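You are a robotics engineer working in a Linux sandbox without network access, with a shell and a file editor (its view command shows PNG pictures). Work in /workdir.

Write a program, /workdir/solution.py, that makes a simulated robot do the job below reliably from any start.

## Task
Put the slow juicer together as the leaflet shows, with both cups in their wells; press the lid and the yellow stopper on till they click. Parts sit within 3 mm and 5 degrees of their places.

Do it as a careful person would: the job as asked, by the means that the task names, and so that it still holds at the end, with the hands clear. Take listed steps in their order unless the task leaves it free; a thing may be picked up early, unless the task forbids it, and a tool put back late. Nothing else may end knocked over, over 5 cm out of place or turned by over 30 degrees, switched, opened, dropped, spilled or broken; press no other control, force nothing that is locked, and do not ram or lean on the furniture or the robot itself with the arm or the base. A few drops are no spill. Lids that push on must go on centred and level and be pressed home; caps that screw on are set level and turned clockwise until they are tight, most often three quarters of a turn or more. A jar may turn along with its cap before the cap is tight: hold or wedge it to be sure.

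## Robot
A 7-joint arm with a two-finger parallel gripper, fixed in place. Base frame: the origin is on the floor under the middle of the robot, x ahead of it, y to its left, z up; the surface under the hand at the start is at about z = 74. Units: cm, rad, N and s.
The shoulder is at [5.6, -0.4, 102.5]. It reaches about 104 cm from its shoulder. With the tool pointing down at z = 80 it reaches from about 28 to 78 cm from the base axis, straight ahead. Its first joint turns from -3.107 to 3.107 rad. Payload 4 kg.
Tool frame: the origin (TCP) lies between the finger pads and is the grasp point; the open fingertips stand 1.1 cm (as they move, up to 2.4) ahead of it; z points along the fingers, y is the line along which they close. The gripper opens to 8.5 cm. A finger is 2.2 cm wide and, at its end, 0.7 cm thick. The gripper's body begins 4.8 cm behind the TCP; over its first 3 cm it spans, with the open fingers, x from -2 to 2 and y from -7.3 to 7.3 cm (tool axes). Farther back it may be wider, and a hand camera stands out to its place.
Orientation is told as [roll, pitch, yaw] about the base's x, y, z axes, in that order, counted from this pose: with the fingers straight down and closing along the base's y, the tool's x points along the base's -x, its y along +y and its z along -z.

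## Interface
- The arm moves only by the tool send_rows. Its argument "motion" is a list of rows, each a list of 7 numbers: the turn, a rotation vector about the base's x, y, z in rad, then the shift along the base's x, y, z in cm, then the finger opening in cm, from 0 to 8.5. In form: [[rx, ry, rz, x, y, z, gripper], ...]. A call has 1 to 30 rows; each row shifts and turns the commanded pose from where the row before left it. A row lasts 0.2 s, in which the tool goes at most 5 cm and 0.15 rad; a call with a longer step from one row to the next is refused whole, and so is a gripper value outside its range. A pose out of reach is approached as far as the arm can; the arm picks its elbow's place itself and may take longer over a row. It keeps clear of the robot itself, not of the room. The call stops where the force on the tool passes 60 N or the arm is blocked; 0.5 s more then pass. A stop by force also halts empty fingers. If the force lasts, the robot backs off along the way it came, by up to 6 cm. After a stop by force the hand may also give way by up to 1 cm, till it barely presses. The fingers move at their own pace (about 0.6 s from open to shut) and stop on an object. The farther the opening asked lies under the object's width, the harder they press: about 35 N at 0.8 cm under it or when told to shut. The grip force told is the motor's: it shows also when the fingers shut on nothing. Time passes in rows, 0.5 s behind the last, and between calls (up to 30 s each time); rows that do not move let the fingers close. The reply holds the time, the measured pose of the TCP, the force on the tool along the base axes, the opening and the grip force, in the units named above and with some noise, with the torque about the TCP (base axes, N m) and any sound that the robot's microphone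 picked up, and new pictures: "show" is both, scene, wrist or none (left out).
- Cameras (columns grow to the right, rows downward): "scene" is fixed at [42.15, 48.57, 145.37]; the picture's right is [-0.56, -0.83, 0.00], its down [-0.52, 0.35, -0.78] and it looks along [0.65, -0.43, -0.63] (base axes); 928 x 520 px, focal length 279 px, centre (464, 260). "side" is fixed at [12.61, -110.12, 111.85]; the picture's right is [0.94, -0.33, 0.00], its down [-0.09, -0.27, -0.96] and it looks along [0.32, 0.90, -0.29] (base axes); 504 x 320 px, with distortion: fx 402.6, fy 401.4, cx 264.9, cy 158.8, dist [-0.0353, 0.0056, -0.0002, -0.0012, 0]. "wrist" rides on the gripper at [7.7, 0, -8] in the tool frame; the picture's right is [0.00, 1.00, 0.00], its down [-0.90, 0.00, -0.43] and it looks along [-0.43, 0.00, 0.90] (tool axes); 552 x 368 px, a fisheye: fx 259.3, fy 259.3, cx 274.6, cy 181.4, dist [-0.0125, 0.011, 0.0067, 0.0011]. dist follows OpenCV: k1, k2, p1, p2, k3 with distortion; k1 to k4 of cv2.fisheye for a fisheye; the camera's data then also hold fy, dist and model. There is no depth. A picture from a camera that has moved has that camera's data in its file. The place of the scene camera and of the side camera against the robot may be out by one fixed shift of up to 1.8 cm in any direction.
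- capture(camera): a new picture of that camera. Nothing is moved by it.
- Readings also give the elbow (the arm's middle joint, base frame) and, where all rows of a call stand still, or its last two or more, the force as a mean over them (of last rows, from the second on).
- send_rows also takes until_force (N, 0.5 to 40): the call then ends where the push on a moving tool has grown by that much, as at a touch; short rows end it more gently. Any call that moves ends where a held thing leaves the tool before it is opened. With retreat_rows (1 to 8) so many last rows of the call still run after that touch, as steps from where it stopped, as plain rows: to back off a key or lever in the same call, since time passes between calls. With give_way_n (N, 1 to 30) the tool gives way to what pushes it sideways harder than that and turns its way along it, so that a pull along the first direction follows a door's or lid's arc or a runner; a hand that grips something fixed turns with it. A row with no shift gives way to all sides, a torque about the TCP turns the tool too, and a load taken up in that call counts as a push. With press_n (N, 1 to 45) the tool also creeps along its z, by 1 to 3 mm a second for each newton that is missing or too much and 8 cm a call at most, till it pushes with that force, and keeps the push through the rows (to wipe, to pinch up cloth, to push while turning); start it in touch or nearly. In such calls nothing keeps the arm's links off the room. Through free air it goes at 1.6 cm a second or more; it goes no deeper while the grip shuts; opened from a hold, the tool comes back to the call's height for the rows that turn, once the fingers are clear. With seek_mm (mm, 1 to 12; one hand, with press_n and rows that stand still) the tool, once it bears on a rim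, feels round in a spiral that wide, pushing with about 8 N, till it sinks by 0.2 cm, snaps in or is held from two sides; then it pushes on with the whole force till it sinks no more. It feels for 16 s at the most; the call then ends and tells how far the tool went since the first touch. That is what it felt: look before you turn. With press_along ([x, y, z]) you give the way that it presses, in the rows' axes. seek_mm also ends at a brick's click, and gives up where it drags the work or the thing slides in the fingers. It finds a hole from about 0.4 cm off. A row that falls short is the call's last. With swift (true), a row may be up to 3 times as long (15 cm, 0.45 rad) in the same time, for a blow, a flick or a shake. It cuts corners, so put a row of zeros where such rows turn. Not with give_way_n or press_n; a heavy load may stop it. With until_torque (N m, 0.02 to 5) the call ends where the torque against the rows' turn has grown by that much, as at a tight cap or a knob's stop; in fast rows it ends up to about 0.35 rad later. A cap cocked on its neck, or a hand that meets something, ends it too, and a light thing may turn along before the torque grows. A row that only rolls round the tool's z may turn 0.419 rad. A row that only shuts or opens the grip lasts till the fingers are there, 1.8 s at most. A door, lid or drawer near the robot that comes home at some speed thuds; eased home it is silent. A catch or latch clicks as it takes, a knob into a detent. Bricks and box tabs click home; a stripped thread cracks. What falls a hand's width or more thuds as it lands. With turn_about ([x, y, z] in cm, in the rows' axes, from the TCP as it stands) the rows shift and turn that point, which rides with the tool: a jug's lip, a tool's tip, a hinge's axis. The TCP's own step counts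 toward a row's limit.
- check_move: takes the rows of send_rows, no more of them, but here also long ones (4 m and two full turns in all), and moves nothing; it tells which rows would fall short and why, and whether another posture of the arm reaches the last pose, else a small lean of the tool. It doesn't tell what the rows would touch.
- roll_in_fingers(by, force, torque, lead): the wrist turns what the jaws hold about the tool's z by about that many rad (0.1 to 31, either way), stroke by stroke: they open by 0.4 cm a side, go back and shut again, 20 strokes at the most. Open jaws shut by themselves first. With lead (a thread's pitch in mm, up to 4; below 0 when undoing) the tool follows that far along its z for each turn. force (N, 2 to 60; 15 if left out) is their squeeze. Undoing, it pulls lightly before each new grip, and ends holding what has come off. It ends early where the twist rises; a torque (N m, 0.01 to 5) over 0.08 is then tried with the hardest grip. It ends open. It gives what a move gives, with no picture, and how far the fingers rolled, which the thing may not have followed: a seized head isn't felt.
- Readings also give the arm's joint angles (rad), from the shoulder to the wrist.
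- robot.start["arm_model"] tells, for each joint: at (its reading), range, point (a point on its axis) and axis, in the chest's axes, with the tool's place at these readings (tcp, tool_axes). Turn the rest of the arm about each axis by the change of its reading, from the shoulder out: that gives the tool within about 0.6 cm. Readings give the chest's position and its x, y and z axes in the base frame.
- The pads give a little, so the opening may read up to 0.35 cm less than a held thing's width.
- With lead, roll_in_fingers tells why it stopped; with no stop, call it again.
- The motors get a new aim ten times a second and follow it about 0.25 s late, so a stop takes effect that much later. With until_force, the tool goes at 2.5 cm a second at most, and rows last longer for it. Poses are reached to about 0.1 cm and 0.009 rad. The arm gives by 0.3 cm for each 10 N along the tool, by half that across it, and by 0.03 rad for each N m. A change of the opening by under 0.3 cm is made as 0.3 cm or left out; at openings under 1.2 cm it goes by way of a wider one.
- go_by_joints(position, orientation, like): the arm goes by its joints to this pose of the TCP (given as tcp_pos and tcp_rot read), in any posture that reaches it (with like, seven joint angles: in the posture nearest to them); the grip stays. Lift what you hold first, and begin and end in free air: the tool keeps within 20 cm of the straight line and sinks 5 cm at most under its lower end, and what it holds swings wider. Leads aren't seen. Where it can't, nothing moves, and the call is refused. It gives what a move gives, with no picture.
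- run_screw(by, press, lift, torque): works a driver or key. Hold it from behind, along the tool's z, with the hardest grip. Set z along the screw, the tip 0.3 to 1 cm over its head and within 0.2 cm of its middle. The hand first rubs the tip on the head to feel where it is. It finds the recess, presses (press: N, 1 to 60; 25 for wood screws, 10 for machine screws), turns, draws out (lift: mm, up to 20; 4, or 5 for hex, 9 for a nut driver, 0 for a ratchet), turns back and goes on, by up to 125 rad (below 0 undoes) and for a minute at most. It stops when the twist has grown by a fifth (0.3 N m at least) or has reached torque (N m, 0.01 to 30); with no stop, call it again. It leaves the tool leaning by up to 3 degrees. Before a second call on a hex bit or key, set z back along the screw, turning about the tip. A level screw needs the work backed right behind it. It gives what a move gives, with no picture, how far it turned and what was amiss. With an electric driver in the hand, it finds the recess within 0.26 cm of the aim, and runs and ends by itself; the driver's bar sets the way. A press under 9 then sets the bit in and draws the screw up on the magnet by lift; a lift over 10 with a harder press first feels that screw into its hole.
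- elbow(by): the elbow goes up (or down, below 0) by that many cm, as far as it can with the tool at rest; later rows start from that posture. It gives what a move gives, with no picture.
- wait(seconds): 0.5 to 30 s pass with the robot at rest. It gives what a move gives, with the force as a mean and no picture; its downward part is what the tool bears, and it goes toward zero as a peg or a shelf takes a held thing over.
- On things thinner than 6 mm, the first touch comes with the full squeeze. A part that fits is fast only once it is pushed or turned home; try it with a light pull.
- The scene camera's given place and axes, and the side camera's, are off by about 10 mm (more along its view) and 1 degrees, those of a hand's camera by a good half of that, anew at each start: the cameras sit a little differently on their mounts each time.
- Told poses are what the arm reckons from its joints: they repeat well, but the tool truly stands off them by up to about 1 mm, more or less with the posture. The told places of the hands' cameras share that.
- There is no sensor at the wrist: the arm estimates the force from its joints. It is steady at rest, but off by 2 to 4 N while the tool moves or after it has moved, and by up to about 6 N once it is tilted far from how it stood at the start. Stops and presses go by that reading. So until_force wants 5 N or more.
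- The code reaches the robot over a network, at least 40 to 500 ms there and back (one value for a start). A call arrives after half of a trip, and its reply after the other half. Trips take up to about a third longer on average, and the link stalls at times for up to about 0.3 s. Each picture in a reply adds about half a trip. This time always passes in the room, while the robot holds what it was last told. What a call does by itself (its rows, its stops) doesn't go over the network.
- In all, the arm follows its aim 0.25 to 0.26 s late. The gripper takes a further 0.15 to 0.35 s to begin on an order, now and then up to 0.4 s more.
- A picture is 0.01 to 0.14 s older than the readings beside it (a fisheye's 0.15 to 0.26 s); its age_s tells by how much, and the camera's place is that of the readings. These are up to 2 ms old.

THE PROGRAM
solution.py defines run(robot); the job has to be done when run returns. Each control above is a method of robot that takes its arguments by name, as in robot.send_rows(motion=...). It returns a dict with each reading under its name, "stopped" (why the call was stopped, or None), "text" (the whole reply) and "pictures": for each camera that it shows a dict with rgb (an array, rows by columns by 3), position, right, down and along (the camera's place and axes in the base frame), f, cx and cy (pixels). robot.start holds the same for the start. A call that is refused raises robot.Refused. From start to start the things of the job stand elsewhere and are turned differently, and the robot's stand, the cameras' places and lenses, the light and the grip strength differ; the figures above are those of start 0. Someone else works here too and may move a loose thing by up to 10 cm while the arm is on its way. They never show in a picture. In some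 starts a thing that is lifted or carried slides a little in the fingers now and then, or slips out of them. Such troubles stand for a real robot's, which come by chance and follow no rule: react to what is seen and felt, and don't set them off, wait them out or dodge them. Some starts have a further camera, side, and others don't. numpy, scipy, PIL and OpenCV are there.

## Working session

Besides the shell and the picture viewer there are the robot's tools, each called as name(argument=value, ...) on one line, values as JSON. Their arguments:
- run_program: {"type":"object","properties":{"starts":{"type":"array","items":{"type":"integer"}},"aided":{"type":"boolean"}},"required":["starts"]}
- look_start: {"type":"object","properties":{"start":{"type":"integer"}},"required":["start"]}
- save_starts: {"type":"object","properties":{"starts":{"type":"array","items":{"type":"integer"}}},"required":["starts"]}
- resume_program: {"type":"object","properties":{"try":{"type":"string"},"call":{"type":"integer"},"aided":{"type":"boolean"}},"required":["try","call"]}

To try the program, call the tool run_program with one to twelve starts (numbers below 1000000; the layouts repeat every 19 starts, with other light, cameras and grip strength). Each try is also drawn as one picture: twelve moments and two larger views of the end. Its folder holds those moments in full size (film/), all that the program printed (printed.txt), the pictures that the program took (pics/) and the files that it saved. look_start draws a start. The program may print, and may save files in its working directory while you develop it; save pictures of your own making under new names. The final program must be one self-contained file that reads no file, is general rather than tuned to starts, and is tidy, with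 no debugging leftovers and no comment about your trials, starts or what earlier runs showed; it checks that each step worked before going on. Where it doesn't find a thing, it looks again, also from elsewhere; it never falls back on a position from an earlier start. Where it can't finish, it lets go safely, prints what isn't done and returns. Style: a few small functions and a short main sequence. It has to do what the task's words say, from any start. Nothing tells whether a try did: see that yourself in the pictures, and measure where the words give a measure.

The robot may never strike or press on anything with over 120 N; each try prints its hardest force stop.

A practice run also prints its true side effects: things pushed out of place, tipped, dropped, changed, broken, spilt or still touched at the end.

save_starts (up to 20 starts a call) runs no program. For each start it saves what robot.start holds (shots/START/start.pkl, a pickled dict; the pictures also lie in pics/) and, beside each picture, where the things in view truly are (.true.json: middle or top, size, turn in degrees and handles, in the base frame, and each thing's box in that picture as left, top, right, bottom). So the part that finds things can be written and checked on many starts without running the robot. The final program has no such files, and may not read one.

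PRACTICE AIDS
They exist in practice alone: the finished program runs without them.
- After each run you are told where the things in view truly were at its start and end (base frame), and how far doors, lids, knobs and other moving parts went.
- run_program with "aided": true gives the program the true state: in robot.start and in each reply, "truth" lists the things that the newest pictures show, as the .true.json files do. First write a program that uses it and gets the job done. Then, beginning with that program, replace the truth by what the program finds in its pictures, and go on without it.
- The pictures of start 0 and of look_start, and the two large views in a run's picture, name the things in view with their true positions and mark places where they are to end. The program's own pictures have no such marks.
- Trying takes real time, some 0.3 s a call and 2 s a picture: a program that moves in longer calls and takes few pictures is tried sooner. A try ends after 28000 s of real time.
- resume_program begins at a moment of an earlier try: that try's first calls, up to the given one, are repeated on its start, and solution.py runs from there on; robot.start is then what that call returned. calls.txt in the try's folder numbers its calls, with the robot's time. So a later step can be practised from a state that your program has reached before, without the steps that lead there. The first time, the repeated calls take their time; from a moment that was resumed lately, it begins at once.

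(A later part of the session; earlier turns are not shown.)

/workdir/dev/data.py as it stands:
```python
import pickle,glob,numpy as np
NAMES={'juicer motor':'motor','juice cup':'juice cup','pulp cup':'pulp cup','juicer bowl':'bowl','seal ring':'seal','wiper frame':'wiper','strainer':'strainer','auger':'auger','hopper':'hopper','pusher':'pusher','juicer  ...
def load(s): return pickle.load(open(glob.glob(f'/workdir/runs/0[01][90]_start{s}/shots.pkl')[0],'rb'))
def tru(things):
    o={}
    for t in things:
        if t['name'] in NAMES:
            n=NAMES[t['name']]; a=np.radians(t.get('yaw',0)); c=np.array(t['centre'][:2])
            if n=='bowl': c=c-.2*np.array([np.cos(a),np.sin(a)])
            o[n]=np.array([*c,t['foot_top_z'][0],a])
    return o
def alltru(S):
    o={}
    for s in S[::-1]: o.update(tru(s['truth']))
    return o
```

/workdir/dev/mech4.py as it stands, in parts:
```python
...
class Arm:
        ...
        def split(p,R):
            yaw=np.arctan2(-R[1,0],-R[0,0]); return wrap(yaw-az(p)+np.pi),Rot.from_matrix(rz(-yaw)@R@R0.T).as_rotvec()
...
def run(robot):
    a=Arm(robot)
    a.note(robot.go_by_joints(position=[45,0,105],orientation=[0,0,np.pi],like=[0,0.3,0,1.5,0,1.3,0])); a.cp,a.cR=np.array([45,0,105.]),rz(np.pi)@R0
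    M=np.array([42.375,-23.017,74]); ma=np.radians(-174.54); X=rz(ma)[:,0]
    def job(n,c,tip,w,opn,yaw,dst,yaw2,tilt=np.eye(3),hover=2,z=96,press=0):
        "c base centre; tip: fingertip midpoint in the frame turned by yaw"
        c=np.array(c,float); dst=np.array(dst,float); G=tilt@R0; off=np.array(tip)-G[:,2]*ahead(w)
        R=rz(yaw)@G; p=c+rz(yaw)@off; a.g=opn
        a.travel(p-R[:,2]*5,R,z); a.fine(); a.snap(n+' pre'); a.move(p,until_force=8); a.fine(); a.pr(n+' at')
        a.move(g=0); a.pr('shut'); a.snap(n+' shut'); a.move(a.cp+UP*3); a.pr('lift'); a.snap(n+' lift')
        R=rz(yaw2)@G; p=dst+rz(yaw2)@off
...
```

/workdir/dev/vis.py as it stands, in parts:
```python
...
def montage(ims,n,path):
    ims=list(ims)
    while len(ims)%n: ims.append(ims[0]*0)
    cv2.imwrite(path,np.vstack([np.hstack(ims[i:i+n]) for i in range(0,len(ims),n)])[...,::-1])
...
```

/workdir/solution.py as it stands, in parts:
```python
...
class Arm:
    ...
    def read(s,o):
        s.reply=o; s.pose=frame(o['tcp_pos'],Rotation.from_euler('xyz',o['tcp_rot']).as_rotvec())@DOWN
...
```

View /tmp/a.png

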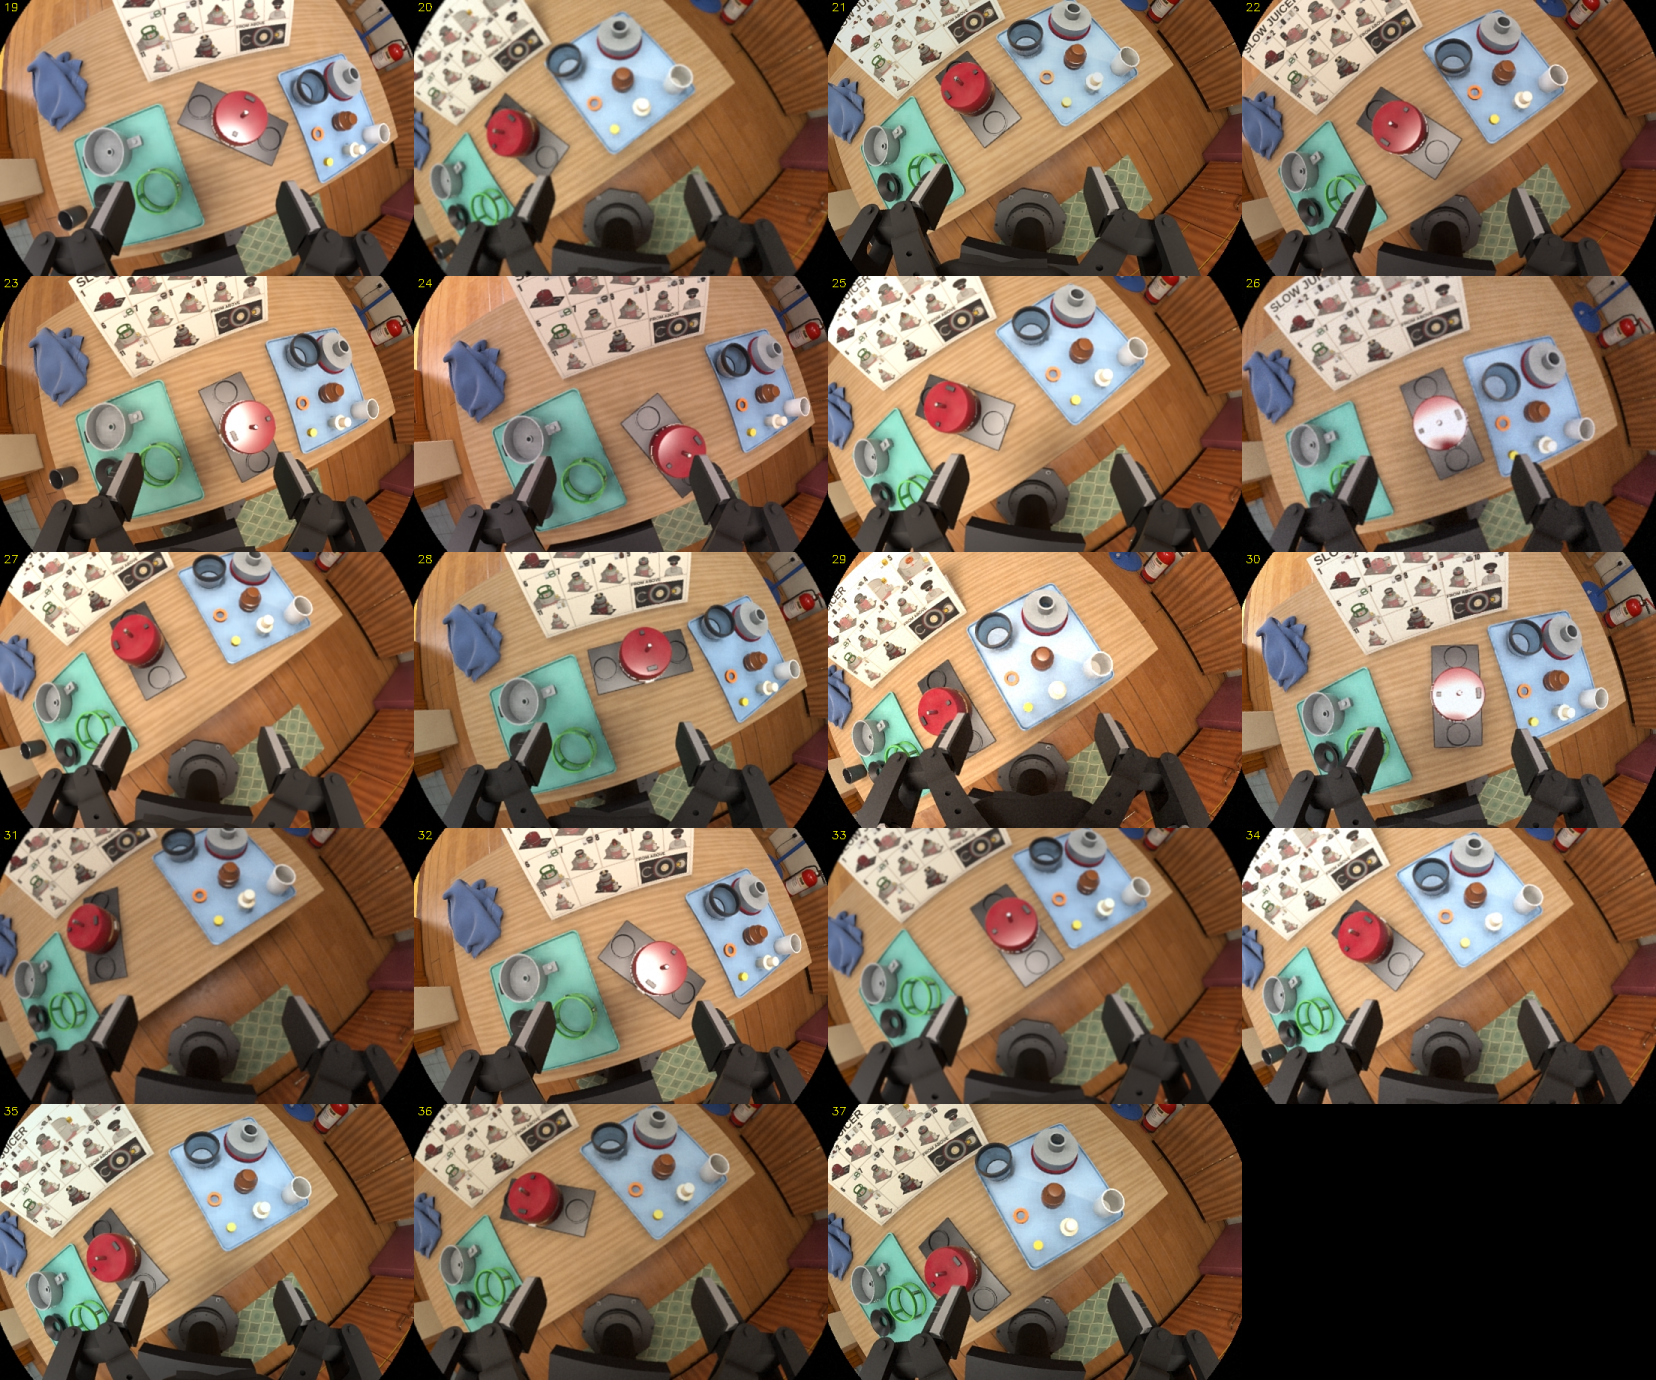

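View /tmp/b.png

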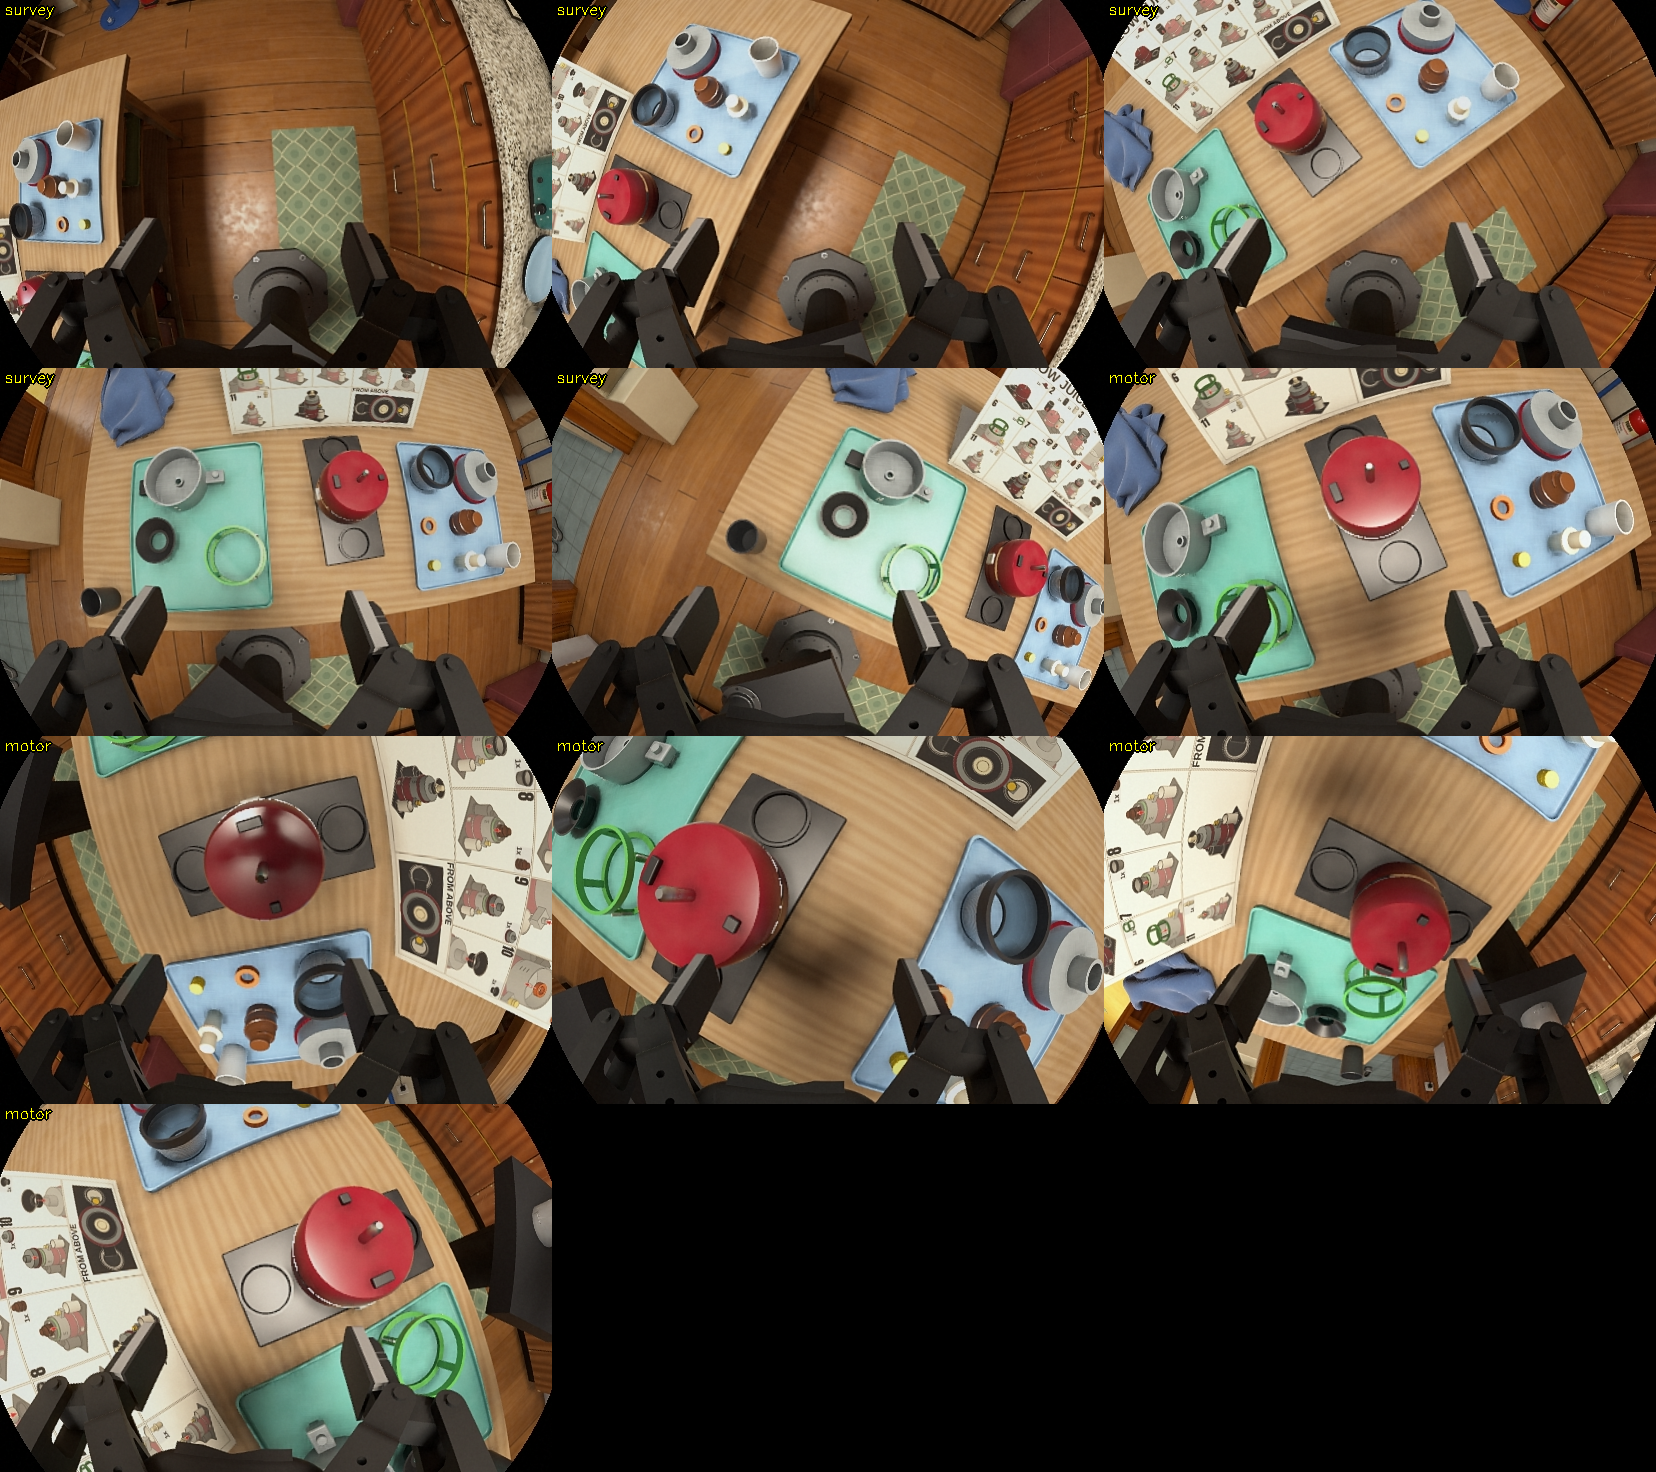

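```bash
mkdir -p /workdir/src; cd /workdir; cat > src/a_base.py <<'E'
"""Assembles the slow juicer. Lengths are in cm, angles in rad, poses are 4 x 4 matrices."""
import itertools

import cv2
import numpy as np
from numpy.linalg import inv, norm
from scipy.spatial.transform import Rotation

TABLE = 74.0
TRAY = 0.4
SHOULDER = np.array([6.0, 0.0, 102.5])
DOWN = np.diag([-1.0, 1.0, -1.0, 1.0])
RANDOM = np.random.default_rng(0)


class Trouble(Exception):
    """A step did not work."""


# ---------------------------------------------------------------- geometry

def frame(shift=(0, 0, 0), turn=(0, 0, 0)):
    """Pose (or stack of poses) from a shift and a rotation vector."""
    shift, turn = np.broadcast_arrays(np.array(shift, float), np.array(turn, float))
    pose = np.zeros(shift.shape[:-1] + (4, 4))
    pose[..., :3, :3] = Rotation.from_rotvec(turn.copy()).as_matrix()
    pose[..., :3, 3] = shift
    pose[..., 3, 3] = 1
    return pose


def spin(angle):
    return frame(turn=np.multiply.outer(angle, (0, 0, 1)))


def carry(pose, points):
    return points @ np.swapaxes(pose[..., :3, :3], -1, -2) + pose[..., None, :3, 3]


def rotvec(pose):
    return Rotation.from_matrix(pose[..., :3, :3]).as_rotvec()


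def wrap(angle):
    return (angle + np.pi) % (2 * np.pi) - np.pi


def circle(radius, z, count, x=0.0):
    angle = (np.arange(count) + 0.5) * 2 * np.pi / count
    cos, sin, zero = np.cos(angle), np.sin(angle), np.zeros(count)
    return np.c_[x + radius * cos, radius * sin, z + zero, -sin, cos, zero]


def line(a, b):
    """Edge points from a to b, each with its direction."""
    length = norm(b - a)
    count = int(2 + 1.2 * length)
    share = (np.arange(count)[:, None] + 0.8) / (count + 0.6)
    return np.c_[a + share * (b - a), np.tile((b - a) / length, (count, 1))]


def corners(box):
    return np.array(list(itertools.product(*np.reshape(box, (3, 2)))), float)


class Shape:
    """A turned profile of (radius, height) points, with boxes and further rings on it."""
    CELL = 0.05

    def __init__(self, profile, boxes=(), rings=(), copies=1):
        self.profile = np.array(profile, float)
        self.radius, self.height = self.profile.max(0)
        self.boxes = [np.reshape(box, (3, 2)) for box in boxes]
        edges = [circle(r, z, int(14 + 6 * r)) for r, z in profile if r > 0]
        edges += [circle(r, z, int(14 + 6 * r), x) for r, z, x in rings]
        for box in boxes:
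            edges += [line(a, b) for a, b in itertools.combinations(corners(box), 2)
                      if np.count_nonzero(a - b) == 1 and norm(a - b) > 0.75]
        self.fixed_edges = np.vstack(edges)
        solid = np.zeros((600, 400), np.uint8)
        cv2.fillPoly(solid, [np.round((self.profile + (0, 6)) / self.CELL).astype(np.int32)], 1)
        outside, inside = (cv2.distanceTransform(m, cv2.DIST_L2, 5) for m in (1 - solid, solid))
        self.field = self.CELL * (outside - np.maximum(inside - 1, 0))

    def distance(self, points):
        """Signed distance of points, given in the shape's own frame."""
        column = np.minimum(np.hypot(points[..., 0], points[..., 1]) / self.CELL + 0.5, 399)
        row = np.clip((points[..., 2] + 6) / self.CELL + 0.5, 0, 599)
        result = self.field[row.astype(int), column.astype(int)]
        for box in self.boxes:
            result = np.minimum(result, np.maximum(box[:, 0] - points, points - box[:, 1]).max(-1))
        return result

    def edges(self, eye):
        """Sharp edges, and the outlines of the round faces as seen from eye."""
        edges = [self.fixed_edges]
        for (r0, z0), (r1, z1) in zip(self.profile, self.profile[1:]):
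            if z1 - z0 > 0.6 and min(r0, r1) > 0:
                cos = (r0 + (r1 - r0) / (z1 - z0) * (eye[2] - z0)) / (np.hypot(*eye[:2]) + 1e-6)
                for side in (-1, 1) if abs(cos) < 0.95 else ():
                    angle = np.arctan2(eye[1], eye[0]) + side * np.arccos(cos)
                    out = np.array([np.cos(angle), np.sin(angle)])
                    edges.append(line(np.r_[r0 * out, z0], np.r_[r1 * out, z1]))
        return np.vstack(edges)


E
cat > src/b_shapes.py <<'E'
CUP = Shape([(0, 0), (2.55, 0), (2.88, 8), (2.57, 8), (2.3, 0.3), (0, 0.3)])
SHAPES = {
    'motor': Shape([(0, 0.5), (6.1, 0.5), (6.0, 5.3), (5.3, 10), (0.5, 10), (0.5, 13.7), (0.3, 13.9), (0, 13.9)],
                   [(-13.2, 13.2, -6.2, 6.2, 0.45, 0.5), (-0.46, 0.46, 3.54, 4.46, 10, 10.65), (-1.07, 1.07, -4.46, -3.54, 10, 10.65)],
                   [(2.95, 1.2, 9.7), (2.95, 1.2, -9.7)]),
    'pulp cup': CUP,
    'juice cup': CUP,
    'bowl': Shape([(0.58, 0), (5.9, 0), (5.9, 6), (5.5, 6), (5.5, 1.3), (1.0, 1.3), (1.0, 2.2), (0.58, 2.2)],
                  [(5.8, 9.4, -1.25, 1.25, 0.5, 2.6), (-9.0, -5.8, -1.58, 1.58, 0.5, 3.4)], [(0.6, 3.4, 7.98)]),
    'stopper': Shape([(0, 0), (1.13, 0), (1.13, 2), (0, 2)]),
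    'seal': Shape([(1.05, 0), (1.89, 0), (1.89, 1.05), (1.05, 1.05)]),
    'wiper': Shape([(4.65, 4.6), (5.05, 4.6), (5.05, 5.8), (4.65, 5.8)],
                   [(4.65, 5.05, -.3, .3, .7, 4.6), (-5.05, -4.65, -.3, .3, .7, 4.6), (-.3, .3, 4.65, 5.05, .7, 4.6), (-.3, .3, -5.05, -4.65, .7, 4.6)],
                   [(4.6, 0.7, 0), (5.4, 0.7, 0), (5.4, 0, 0), (4.6, 0, 0)]),
    'strainer': Shape([(3.0, 0), (3.3, 0), (4.4, 5.2), (4.55, 5.2), (4.55, 6.9), (4.05, 6.9), (4.05, 5.2)]),
    'auger': Shape([(0, 0), (2.3, 0), (2.7, 4.7), (1.55, 4.7), (1.55, 7.35), (0, 7.35)]),
    'lid': Shape([(6.0, 0), (6.4, 0), (6.4, 1.4), (5.8, 1.4), (5.8, 4.7), (2.2, 4.7), (2.2, 7.8), (1.68, 7.8), (1.68, 4.3), (5.5, 4.3)]),
    'hopper': Shape([(2.3, 0), (2.6, 0), (2.6, 1.8), (4.39, 3.6), (4.08, 3.6), (2.25, 1.8), (1.68, 1.8), (1.68, 1.4), (2.3, 1.4)]),
    'pusher': Shape([(0, 0), (1.58, 0), (1.58, 4.4), (2.1, 4.4), (2.1, 4.8), (1.3, 4.8), (1.3, 8.2), (0, 8.2)]),
}


E
cat > src/c_view.py <<'E'
def finger_lead(opening):
    """How far the fingertips stand ahead of the TCP."""
    return np.sqrt(5.715 ** 2 - (opening / 2 - 0.55) ** 2) - 3.27


def finger_boxes(opening):
    """Corner points of the parts of both fingers in the tool frame."""
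    y, z = opening / 2, finger_lead(opening)
    boxes = [corners(box) for box in ((-1.1, 1.1, y, y + 0.75, z - 1.2, z),
                                      (-1.1, 1.1, y, y + 1.4, z - 3.8, z - 1.2),
                                      (-1.4, 1.4, y - 0.2, y + 2.4, z - 7, z - 3.8),
                                      (-1.4, 1.4, y, 5.3 + y / 2, -7, z - 5.2))]
    return boxes + [box * (1, -1, 1) for box in boxes]


# ---------------------------------------------------------------- seeing

class View:
    """A picture of the wrist camera. mount corrects the camera's told place."""

    def __init__(self, picture, tool, opening, mount):
        self.picture, self.tool, self.mount = picture, tool, mount
        self.told = np.eye(4)
        self.told[:3] = np.transpose([picture[k] for k in ('right', 'down', 'along', 'position')])
        self.rgb = cv2.GaussianBlur(np.sqrt(picture['rgb'].astype(np.float32) / 255 + 0.02), (0, 0), 0.8)
        gx, gy = (cv2.Sobel(self.rgb, -1, 1 - k, k) / 8 for k in (0, 1))
        self.slopes = gx, gy
        xx, yy, xy = (cv2.GaussianBlur((a * b).sum(2), (0, 0), 0.7) for a, b in ((gx, gx), (gy, gy), (gx, gy)))
        self.grain = np.percentile((xx + yy)[:220, 80:-80], 30)
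        self.direction = (xx - yy + 2j * xy) / (xx + yy + 1e-4 + 6 * self.grain)
        free = np.zeros(xx.shape, np.uint8)
        cv2.circle(free, (int(picture['cx']), int(picture['cy'])), 270, 1, -1)
        for box in finger_boxes(opening):
            pixels = self.project(carry(inv(self.camera()) @ tool, box))
            cv2.fillConvexPoly(free, cv2.convexHull(np.int32(np.c_[pixels.real, pixels.imag])), 0)
        self.free = cv2.erode(free, np.ones((7, 7), np.uint8), borderValue=0) > 0
        self.direction *= self.free

    def camera(self):
        return self.told @ self.mount

    def project(self, points):
        """Pixels, as column + i row, of points in the camera's frame."""
        across = points[..., 0] + 1j * points[..., 1]
        radius = abs(across) + 1e-9
        angle = np.arctan2(radius, points[..., 2])
        bent = angle * np.polyval([*self.picture['dist'][::-1], 1], angle ** 2)
        return self.picture['cx'] + 1j * self.picture['cy'] + across * (self.picture['f'] * bent / radius)

    def pixels(self, pose, points):
        return self.project(carry(inv(self.camera()) @ pose, points))

    def normals(self, pose, edges):
        step = self.pixels(pose, edges[:, :3] + 0.01 * edges[:, 3:]) - self.pixels(pose, edges[:, :3])
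        return 1j * step / (abs(step) + 1e-12)

    @staticmethod
    def at(image, pixels):
        return image[np.clip(pixels.imag + 0.5, 0, image.shape[0] - 1).astype(int),
                     np.clip(pixels.real + 0.5, 0, image.shape[1] - 1).astype(int)]

    def sees(self, pose, points, things):
        """Which points are in the picture and hidden by neither the fingers nor things."""
        seen = self.at(self.free, self.pixels(pose, points))
        start = carry(pose, points[seen])
        ray = self.camera()[:3, 3] - start
        length = norm(ray, axis=1, keepdims=True)
        path = start[:, None] + (ray / length)[:, None] * np.minimum(np.arange(0.3, 22, 0.2), length)[..., None]
        clear = np.ones(len(start), bool)
        for name, other in things.items():
            if len(start) and norm(path[:, ::10] - other[:3, 3], axis=-1).min() < 16:
                clear &= SHAPES[name].distance(carry(inv(other), path)).min(1) > -0.04
        seen[seen] = clear
        return seen

    def edges(self, name, pose, things):
        edges = SHAPES[name].edges((inv(pose) @ self.camera())[:3, 3])
        return edges[self.sees(pose, edges[:, :3], {**things, name: pose})]

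    def nearest_edges(self, pixels, normals, reach):
        """Distance along each normal to the picture's best edge, and that edge's weight."""
        offsets = np.arange(-reach, reach + 0.1, 0.25)
        where = pixels[:, None] + offsets * normals[:, None]
        gx, gy = (cv2.remap(g, np.float32(where.real), np.float32(where.imag), cv2.INTER_LINEAR) for g in self.slopes)
        slope = norm(gx * normals.real[:, None, None] + gy * normals.imag[:, None, None], axis=-1)
        slope = cv2.GaussianBlur(slope, (9, 1), 1.6, borderType=cv2.BORDER_REPLICATE)
        peak = (slope[:, 1:-1] > slope[:, :-2]) & (slope[:, 1:-1] >= slope[:, 2:])
        best = (slope[:, 1:-1] * peak / (1 + (offsets[1:-1] / 2) ** 2)).argmax(1) + 1
        before, top, after = (slope[np.arange(len(best)), best + k] for k in (-1, 0, 1))
        offset = offsets[best] + np.clip(0.125 * (before - after) / (before - 2 * top + after - 1e-9), -0.2, 0.2)
        return offset, peak.any(1) * top ** 2 / (top ** 2 + 2e-4 + 12 * self.grain)


def agreement(views, edges, pose, poses):
    """How well the pictures show these edges (-1 to 1) for each of the poses near pose."""
    total = 0
    for view, seen in zip(views, edges):
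        found = view.at(view.direction, view.pixels(poses, seen[:, :3]))
        total = total + (found * view.normals(pose, seen).conj() ** 2).real.sum(-1)
    return total / (sum(map(len, edges)) + 8)


def match(views, name, pose, things):
    return agreement(views, [view.edges(name, pose, things) for view in views], pose, pose)


def moved(pose, pivot, change):
    return pivot @ frame(change[..., :3], change[..., 3:]) @ inv(pivot) @ pose


def search(views, name, pose, things, spread, pivot=None):
    """The best pose near pose; spread tells how far it may be off along and about the pivot's axes."""
    pivot = pose if pivot is None else pivot
    edges = [view.edges(name, pose, things) for view in views]
    trials = np.zeros((1, 6))
    for scale, count in ((1, 700), (0.3, 25), (0.1, 15)):
        trials = np.vstack([trials, np.repeat(trials, count, 0) + scale * RANDOM.normal(size=(count * len(trials), 6))])
        trials *= np.greater(spread, 0)
        worth = agreement(views, edges, pose, moved(pose, pivot, trials * spread)) - 0.005 * (trials ** 2).sum(1)
        trials = trials[np.argsort(-worth)[:15]]
    return moved(pose, pivot, trials[0] * spread)


def refine(views, name, pose, things, spread, pivot=None, mount_spread=(0,) * 6, reaches=(2.5, 2, 1.5, 1.5)):
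    """Fits the pose, and if asked the camera's mount, to the edges in the pictures."""
    pivot = pose if pivot is None else pivot
    spread, mount = np.r_[spread, mount_spread], views[0].mount
    free, first_mount = np.flatnonzero(spread), mount.copy()
    edges = [view.edges(name, pose, things) for view in views]
    sights = [(view, seen, view.normals(pose, seen)) for view, seen in zip(views, edges) if len(seen)]

    def apply(values):
        change = np.zeros(12)
        change[free] = values * spread[free]
        mount[:] = first_mount @ frame(change[6:9], change[9:])
        return moved(pose, pivot, change[:6])

    def along_normals(values):
        now = apply(values)
        return np.concatenate([(view.pixels(now, seen[:, :3]) / normals).real for view, seen, normals in sights])

    values = np.zeros(len(free))
    for reach in reaches if sights else ():
        now, base = apply(values), along_normals(values)
        offset, weight = np.hstack([view.nearest_edges(view.pixels(now, seen[:, :3]), normals, reach)
                                    for view, seen, normals in sights])
        slope = np.transpose([(along_normals(values + step) - base) / 0.01 for step in 0.01 * np.eye(len(free))])
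        step = np.zeros(len(free))
        for _ in range(4):
            weighted = slope.T * weight / (1 + ((offset - slope @ step) / (0.3 * reach)) ** 2)
            step = np.linalg.solve(weighted @ slope + np.eye(len(free)), weighted @ offset - values)
        values = values + step
    return apply(values)


E
cat > dev/core.py <<'E'
import glob,sys
sys.path.insert(0,'/workdir/dev')
exec(''.join(open(f).read() for f in sorted(glob.glob('/workdir/src/[a-x]_*.py'))))
from data import *; from vis import montage,label
def P(t): return frame(t[:3],(0,0,t[3]))
def mk(S,mount): return [View(s['pic'],s['T'] if 'T' in s else np.vstack([np.c_[s['R'],s['p']],[0,0,0,1]]),s.get('w',8.5),mount) for s in S]
def overlay(v,items,things,k=3,crop=None,size=None,mask=False):
    im=cv2.resize(np.uint8(np.clip(v.picture['rgb']/255.,0,1)**.6*255),None,fx=k,fy=k,interpolation=cv2.INTER_CUBIC); allp=[]
    if mask: im[cv2.resize(v.free.astype(np.uint8),None,fx=k,fy=k,interpolation=0)==0,2]=160
    for n,T in items.items():
        e=v.edges(n,T,things); u=v.pixels(T,e[:,:3]); allp+=list(u)
        for q in u: cv2.circle(im,(int((q.real+.5)*k*4-2),int((q.imag+.5)*k*4-2)),4,(0,255,255),-1,cv2.LINE_AA,2)
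    if crop:
        if not allp: return np.zeros((size,size,3),np.uint8)
        u=np.array(allp); c=np.array([u.real.min()+u.real.max(),u.imag.min()+u.imag.max()])/2; h=max(np.ptp(u.real),np.ptp(u.imag))/2*crop+6
        im=cv2.resize(cv2.getRectSubPix(im,(int(2*h*k),)*2,tuple(c*k)),(size,size),interpolation=cv2.INTER_AREA)
    return im
def mount4():
    c=np.load('/workdir/dev/cal4.npy'); return frame(c[3:6],-c[:3])
E
cat > /tmp/t.py <<'E'
exec(open('/workdir/dev/core.py').read())
S=pickle.load(open('/workdir/runs/004_start4/shots.pkl','rb')); print([s['tag'] for s in S])
S5=pickle.load(open('/workdir/runs/005_start4/shots.pkl','rb'))[4:]; print([(s['tag'],s.get('w')) for s in S5])
S7=pickle.load(open('/workdir/runs/007_start4/shots.pkl','rb'))
V=mk([S7[i] for i in (0,12,18,24,30,33,48,15,3)],mount4())
montage([overlay(v,{},{},1,mask=True) for v in V],3,'/tmp/a.png')
E
python3 /tmp/t.py
```

```text
['motor', 'motor', 'motor', 'motor', 'motor', 'wellA', 'wellA', 'wellA', 'wellA', 'wellB', 'wellB', 'wellB', 'wellB', 'bowl', 'bowl', 'bowl', 'bowl', 'bowl', 'wiper', 'wiper', 'wiper', 'wiper', 'wiper', 'hopper', 'hopper', 'hopper', 'hopper', 'hopper', 'pulp', 'pulp', 'pulp', 'pulp', 'pulp', 'stopper', 'stopper', 'stopper', 'stopper', 'stopper', 'seal', 'seal', 'seal', 'seal', 'seal', 'strainer', 'strainer', 'strainer', 'strainer', 'strainer', 'lid', 'lid', 'lid', 'lid', 'lid', 'auger', 'auger', 'auger', 'auger', 'auger', 'pusher', 'pusher', 'pusher', 'pusher', 'pusher', 'juice', 'juice', 'juice', 'juice', 'juice']
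[('g8.51', None), ('g7.05', None), ('g5.72', None), ('g4.31', None), ('g3.04', None), ('g2.03', None), ('g1.04', None), ('g0.00', None)]
```

View /tmp/a.png

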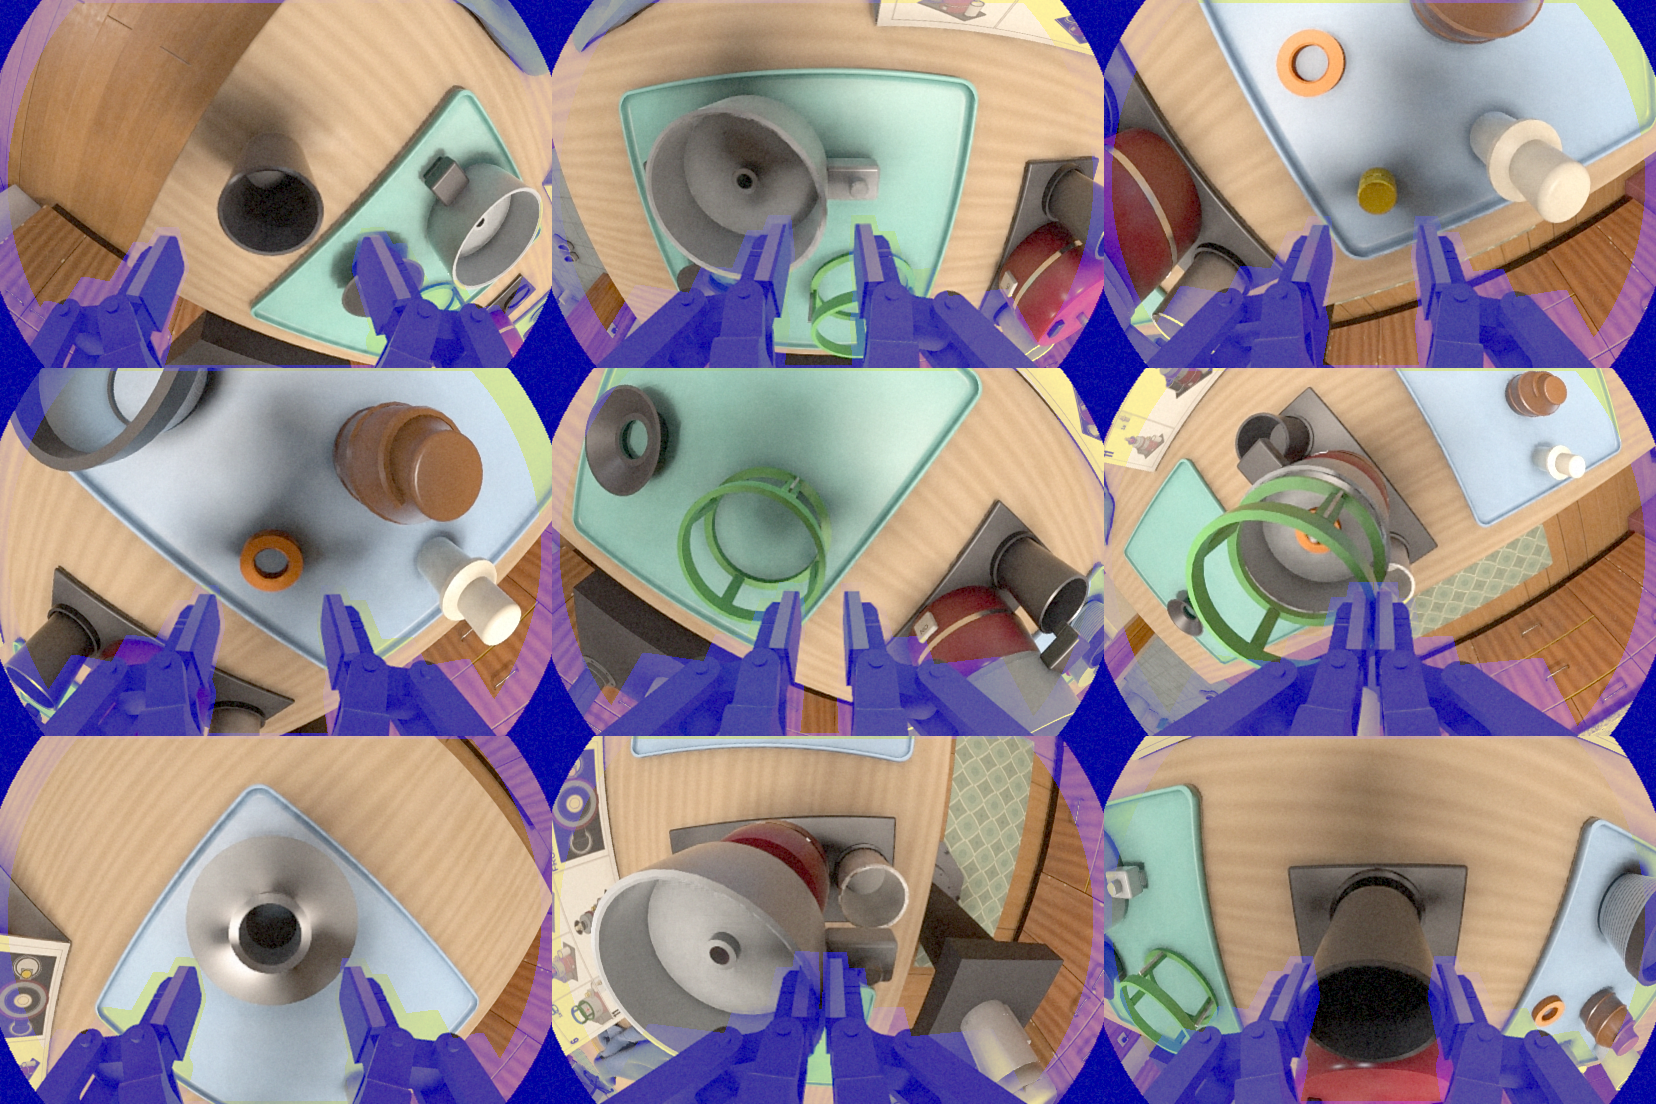

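```bash
cd /workdir; sed -i 's/), 270, 1, -1)/), 280, 1, -1)/' src/c_view.py; cat > /tmp/t.py <<'E'
exec(open('/workdir/dev/core.py').read())
S=pickle.load(open('/workdir/runs/004_start4/shots.pkl','rb')); m=mount4(); V=mk(S,m)
things={n:P(t) for n,t in alltru(load(23)).items()}
ims=[]
for n in SHAPES:
    vs=[v for v,s in zip(V,S) if s['tag']==n.split()[0]]
    T0=things[n]; sp=np.array([.2,.2,0,0,0,.03*(n in('motor','bowl','wiper'))])
    T=refine(vs,n,search(vs,n,T0,things,sp),things,sp); things[n]=T
    print(n,np.round(T[:3,3]-T0[:3,3],2),[round(float(match([v],n,T,things)),2) for v in vs])
    ims+=[overlay(v,{n:T},things,3,1.1,400) for v in (vs[0],vs[1],vs[3],vs[4])]
montage(ims[:16],4,'/tmp/a.png'); montage(ims[16:32],4,'/tmp/b.png'); montage(ims[32:],4,'/tmp/c.png')
E
time python3 /tmp/t.py
```

```text
motor [-0.03 -0.01  0.  ] [0.75, 0.81, 0.73, 0.74, 0.73]
pulp cup [0. 0. 0.] [0.72, 0.77, 0.72, 0.66, 0.8]
juice cup [0.03 0.02 0.  ] [0.6, 0.68, 0.63, 0.61, 0.74]
bowl [0.01 0.03 0.  ] [0.64, 0.6, 0.57, 0.61, 0.64]
stopper [ 0.01 -0.01  0.  ] [0.63, 0.74, 0.74, 0.69, 0.72]
seal [ 0.01 -0.03  0.  ] [0.73, 0.83, 0.8, 0.78, 0.76]
wiper [0.01 0.02 0.  ] [0.64, 0.62, 0.64, 0.68, 0.73]
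strainer [-0.02  0.03  0.  ] [0.74, 0.8, 0.78, 0.72, 0.74]
auger [-0.02  0.05  0.  ] [0.51, 0.63, 0.51, 0.49, 0.46]
lid [0.01 0.02 0.  ] [0.74, 0.75, 0.8, 0.73, 0.78]
hopper [0.01 0.02 0.  ] [0.61, 0.73, 0.56, 0.72, 0.61]
pusher [ 0.04 -0.01  0.  ] [0.47, 0.56, 0.43, 0.46, 0.54]
real	0m8.912s
user	0m8.146s
sys	0m1.119s
```

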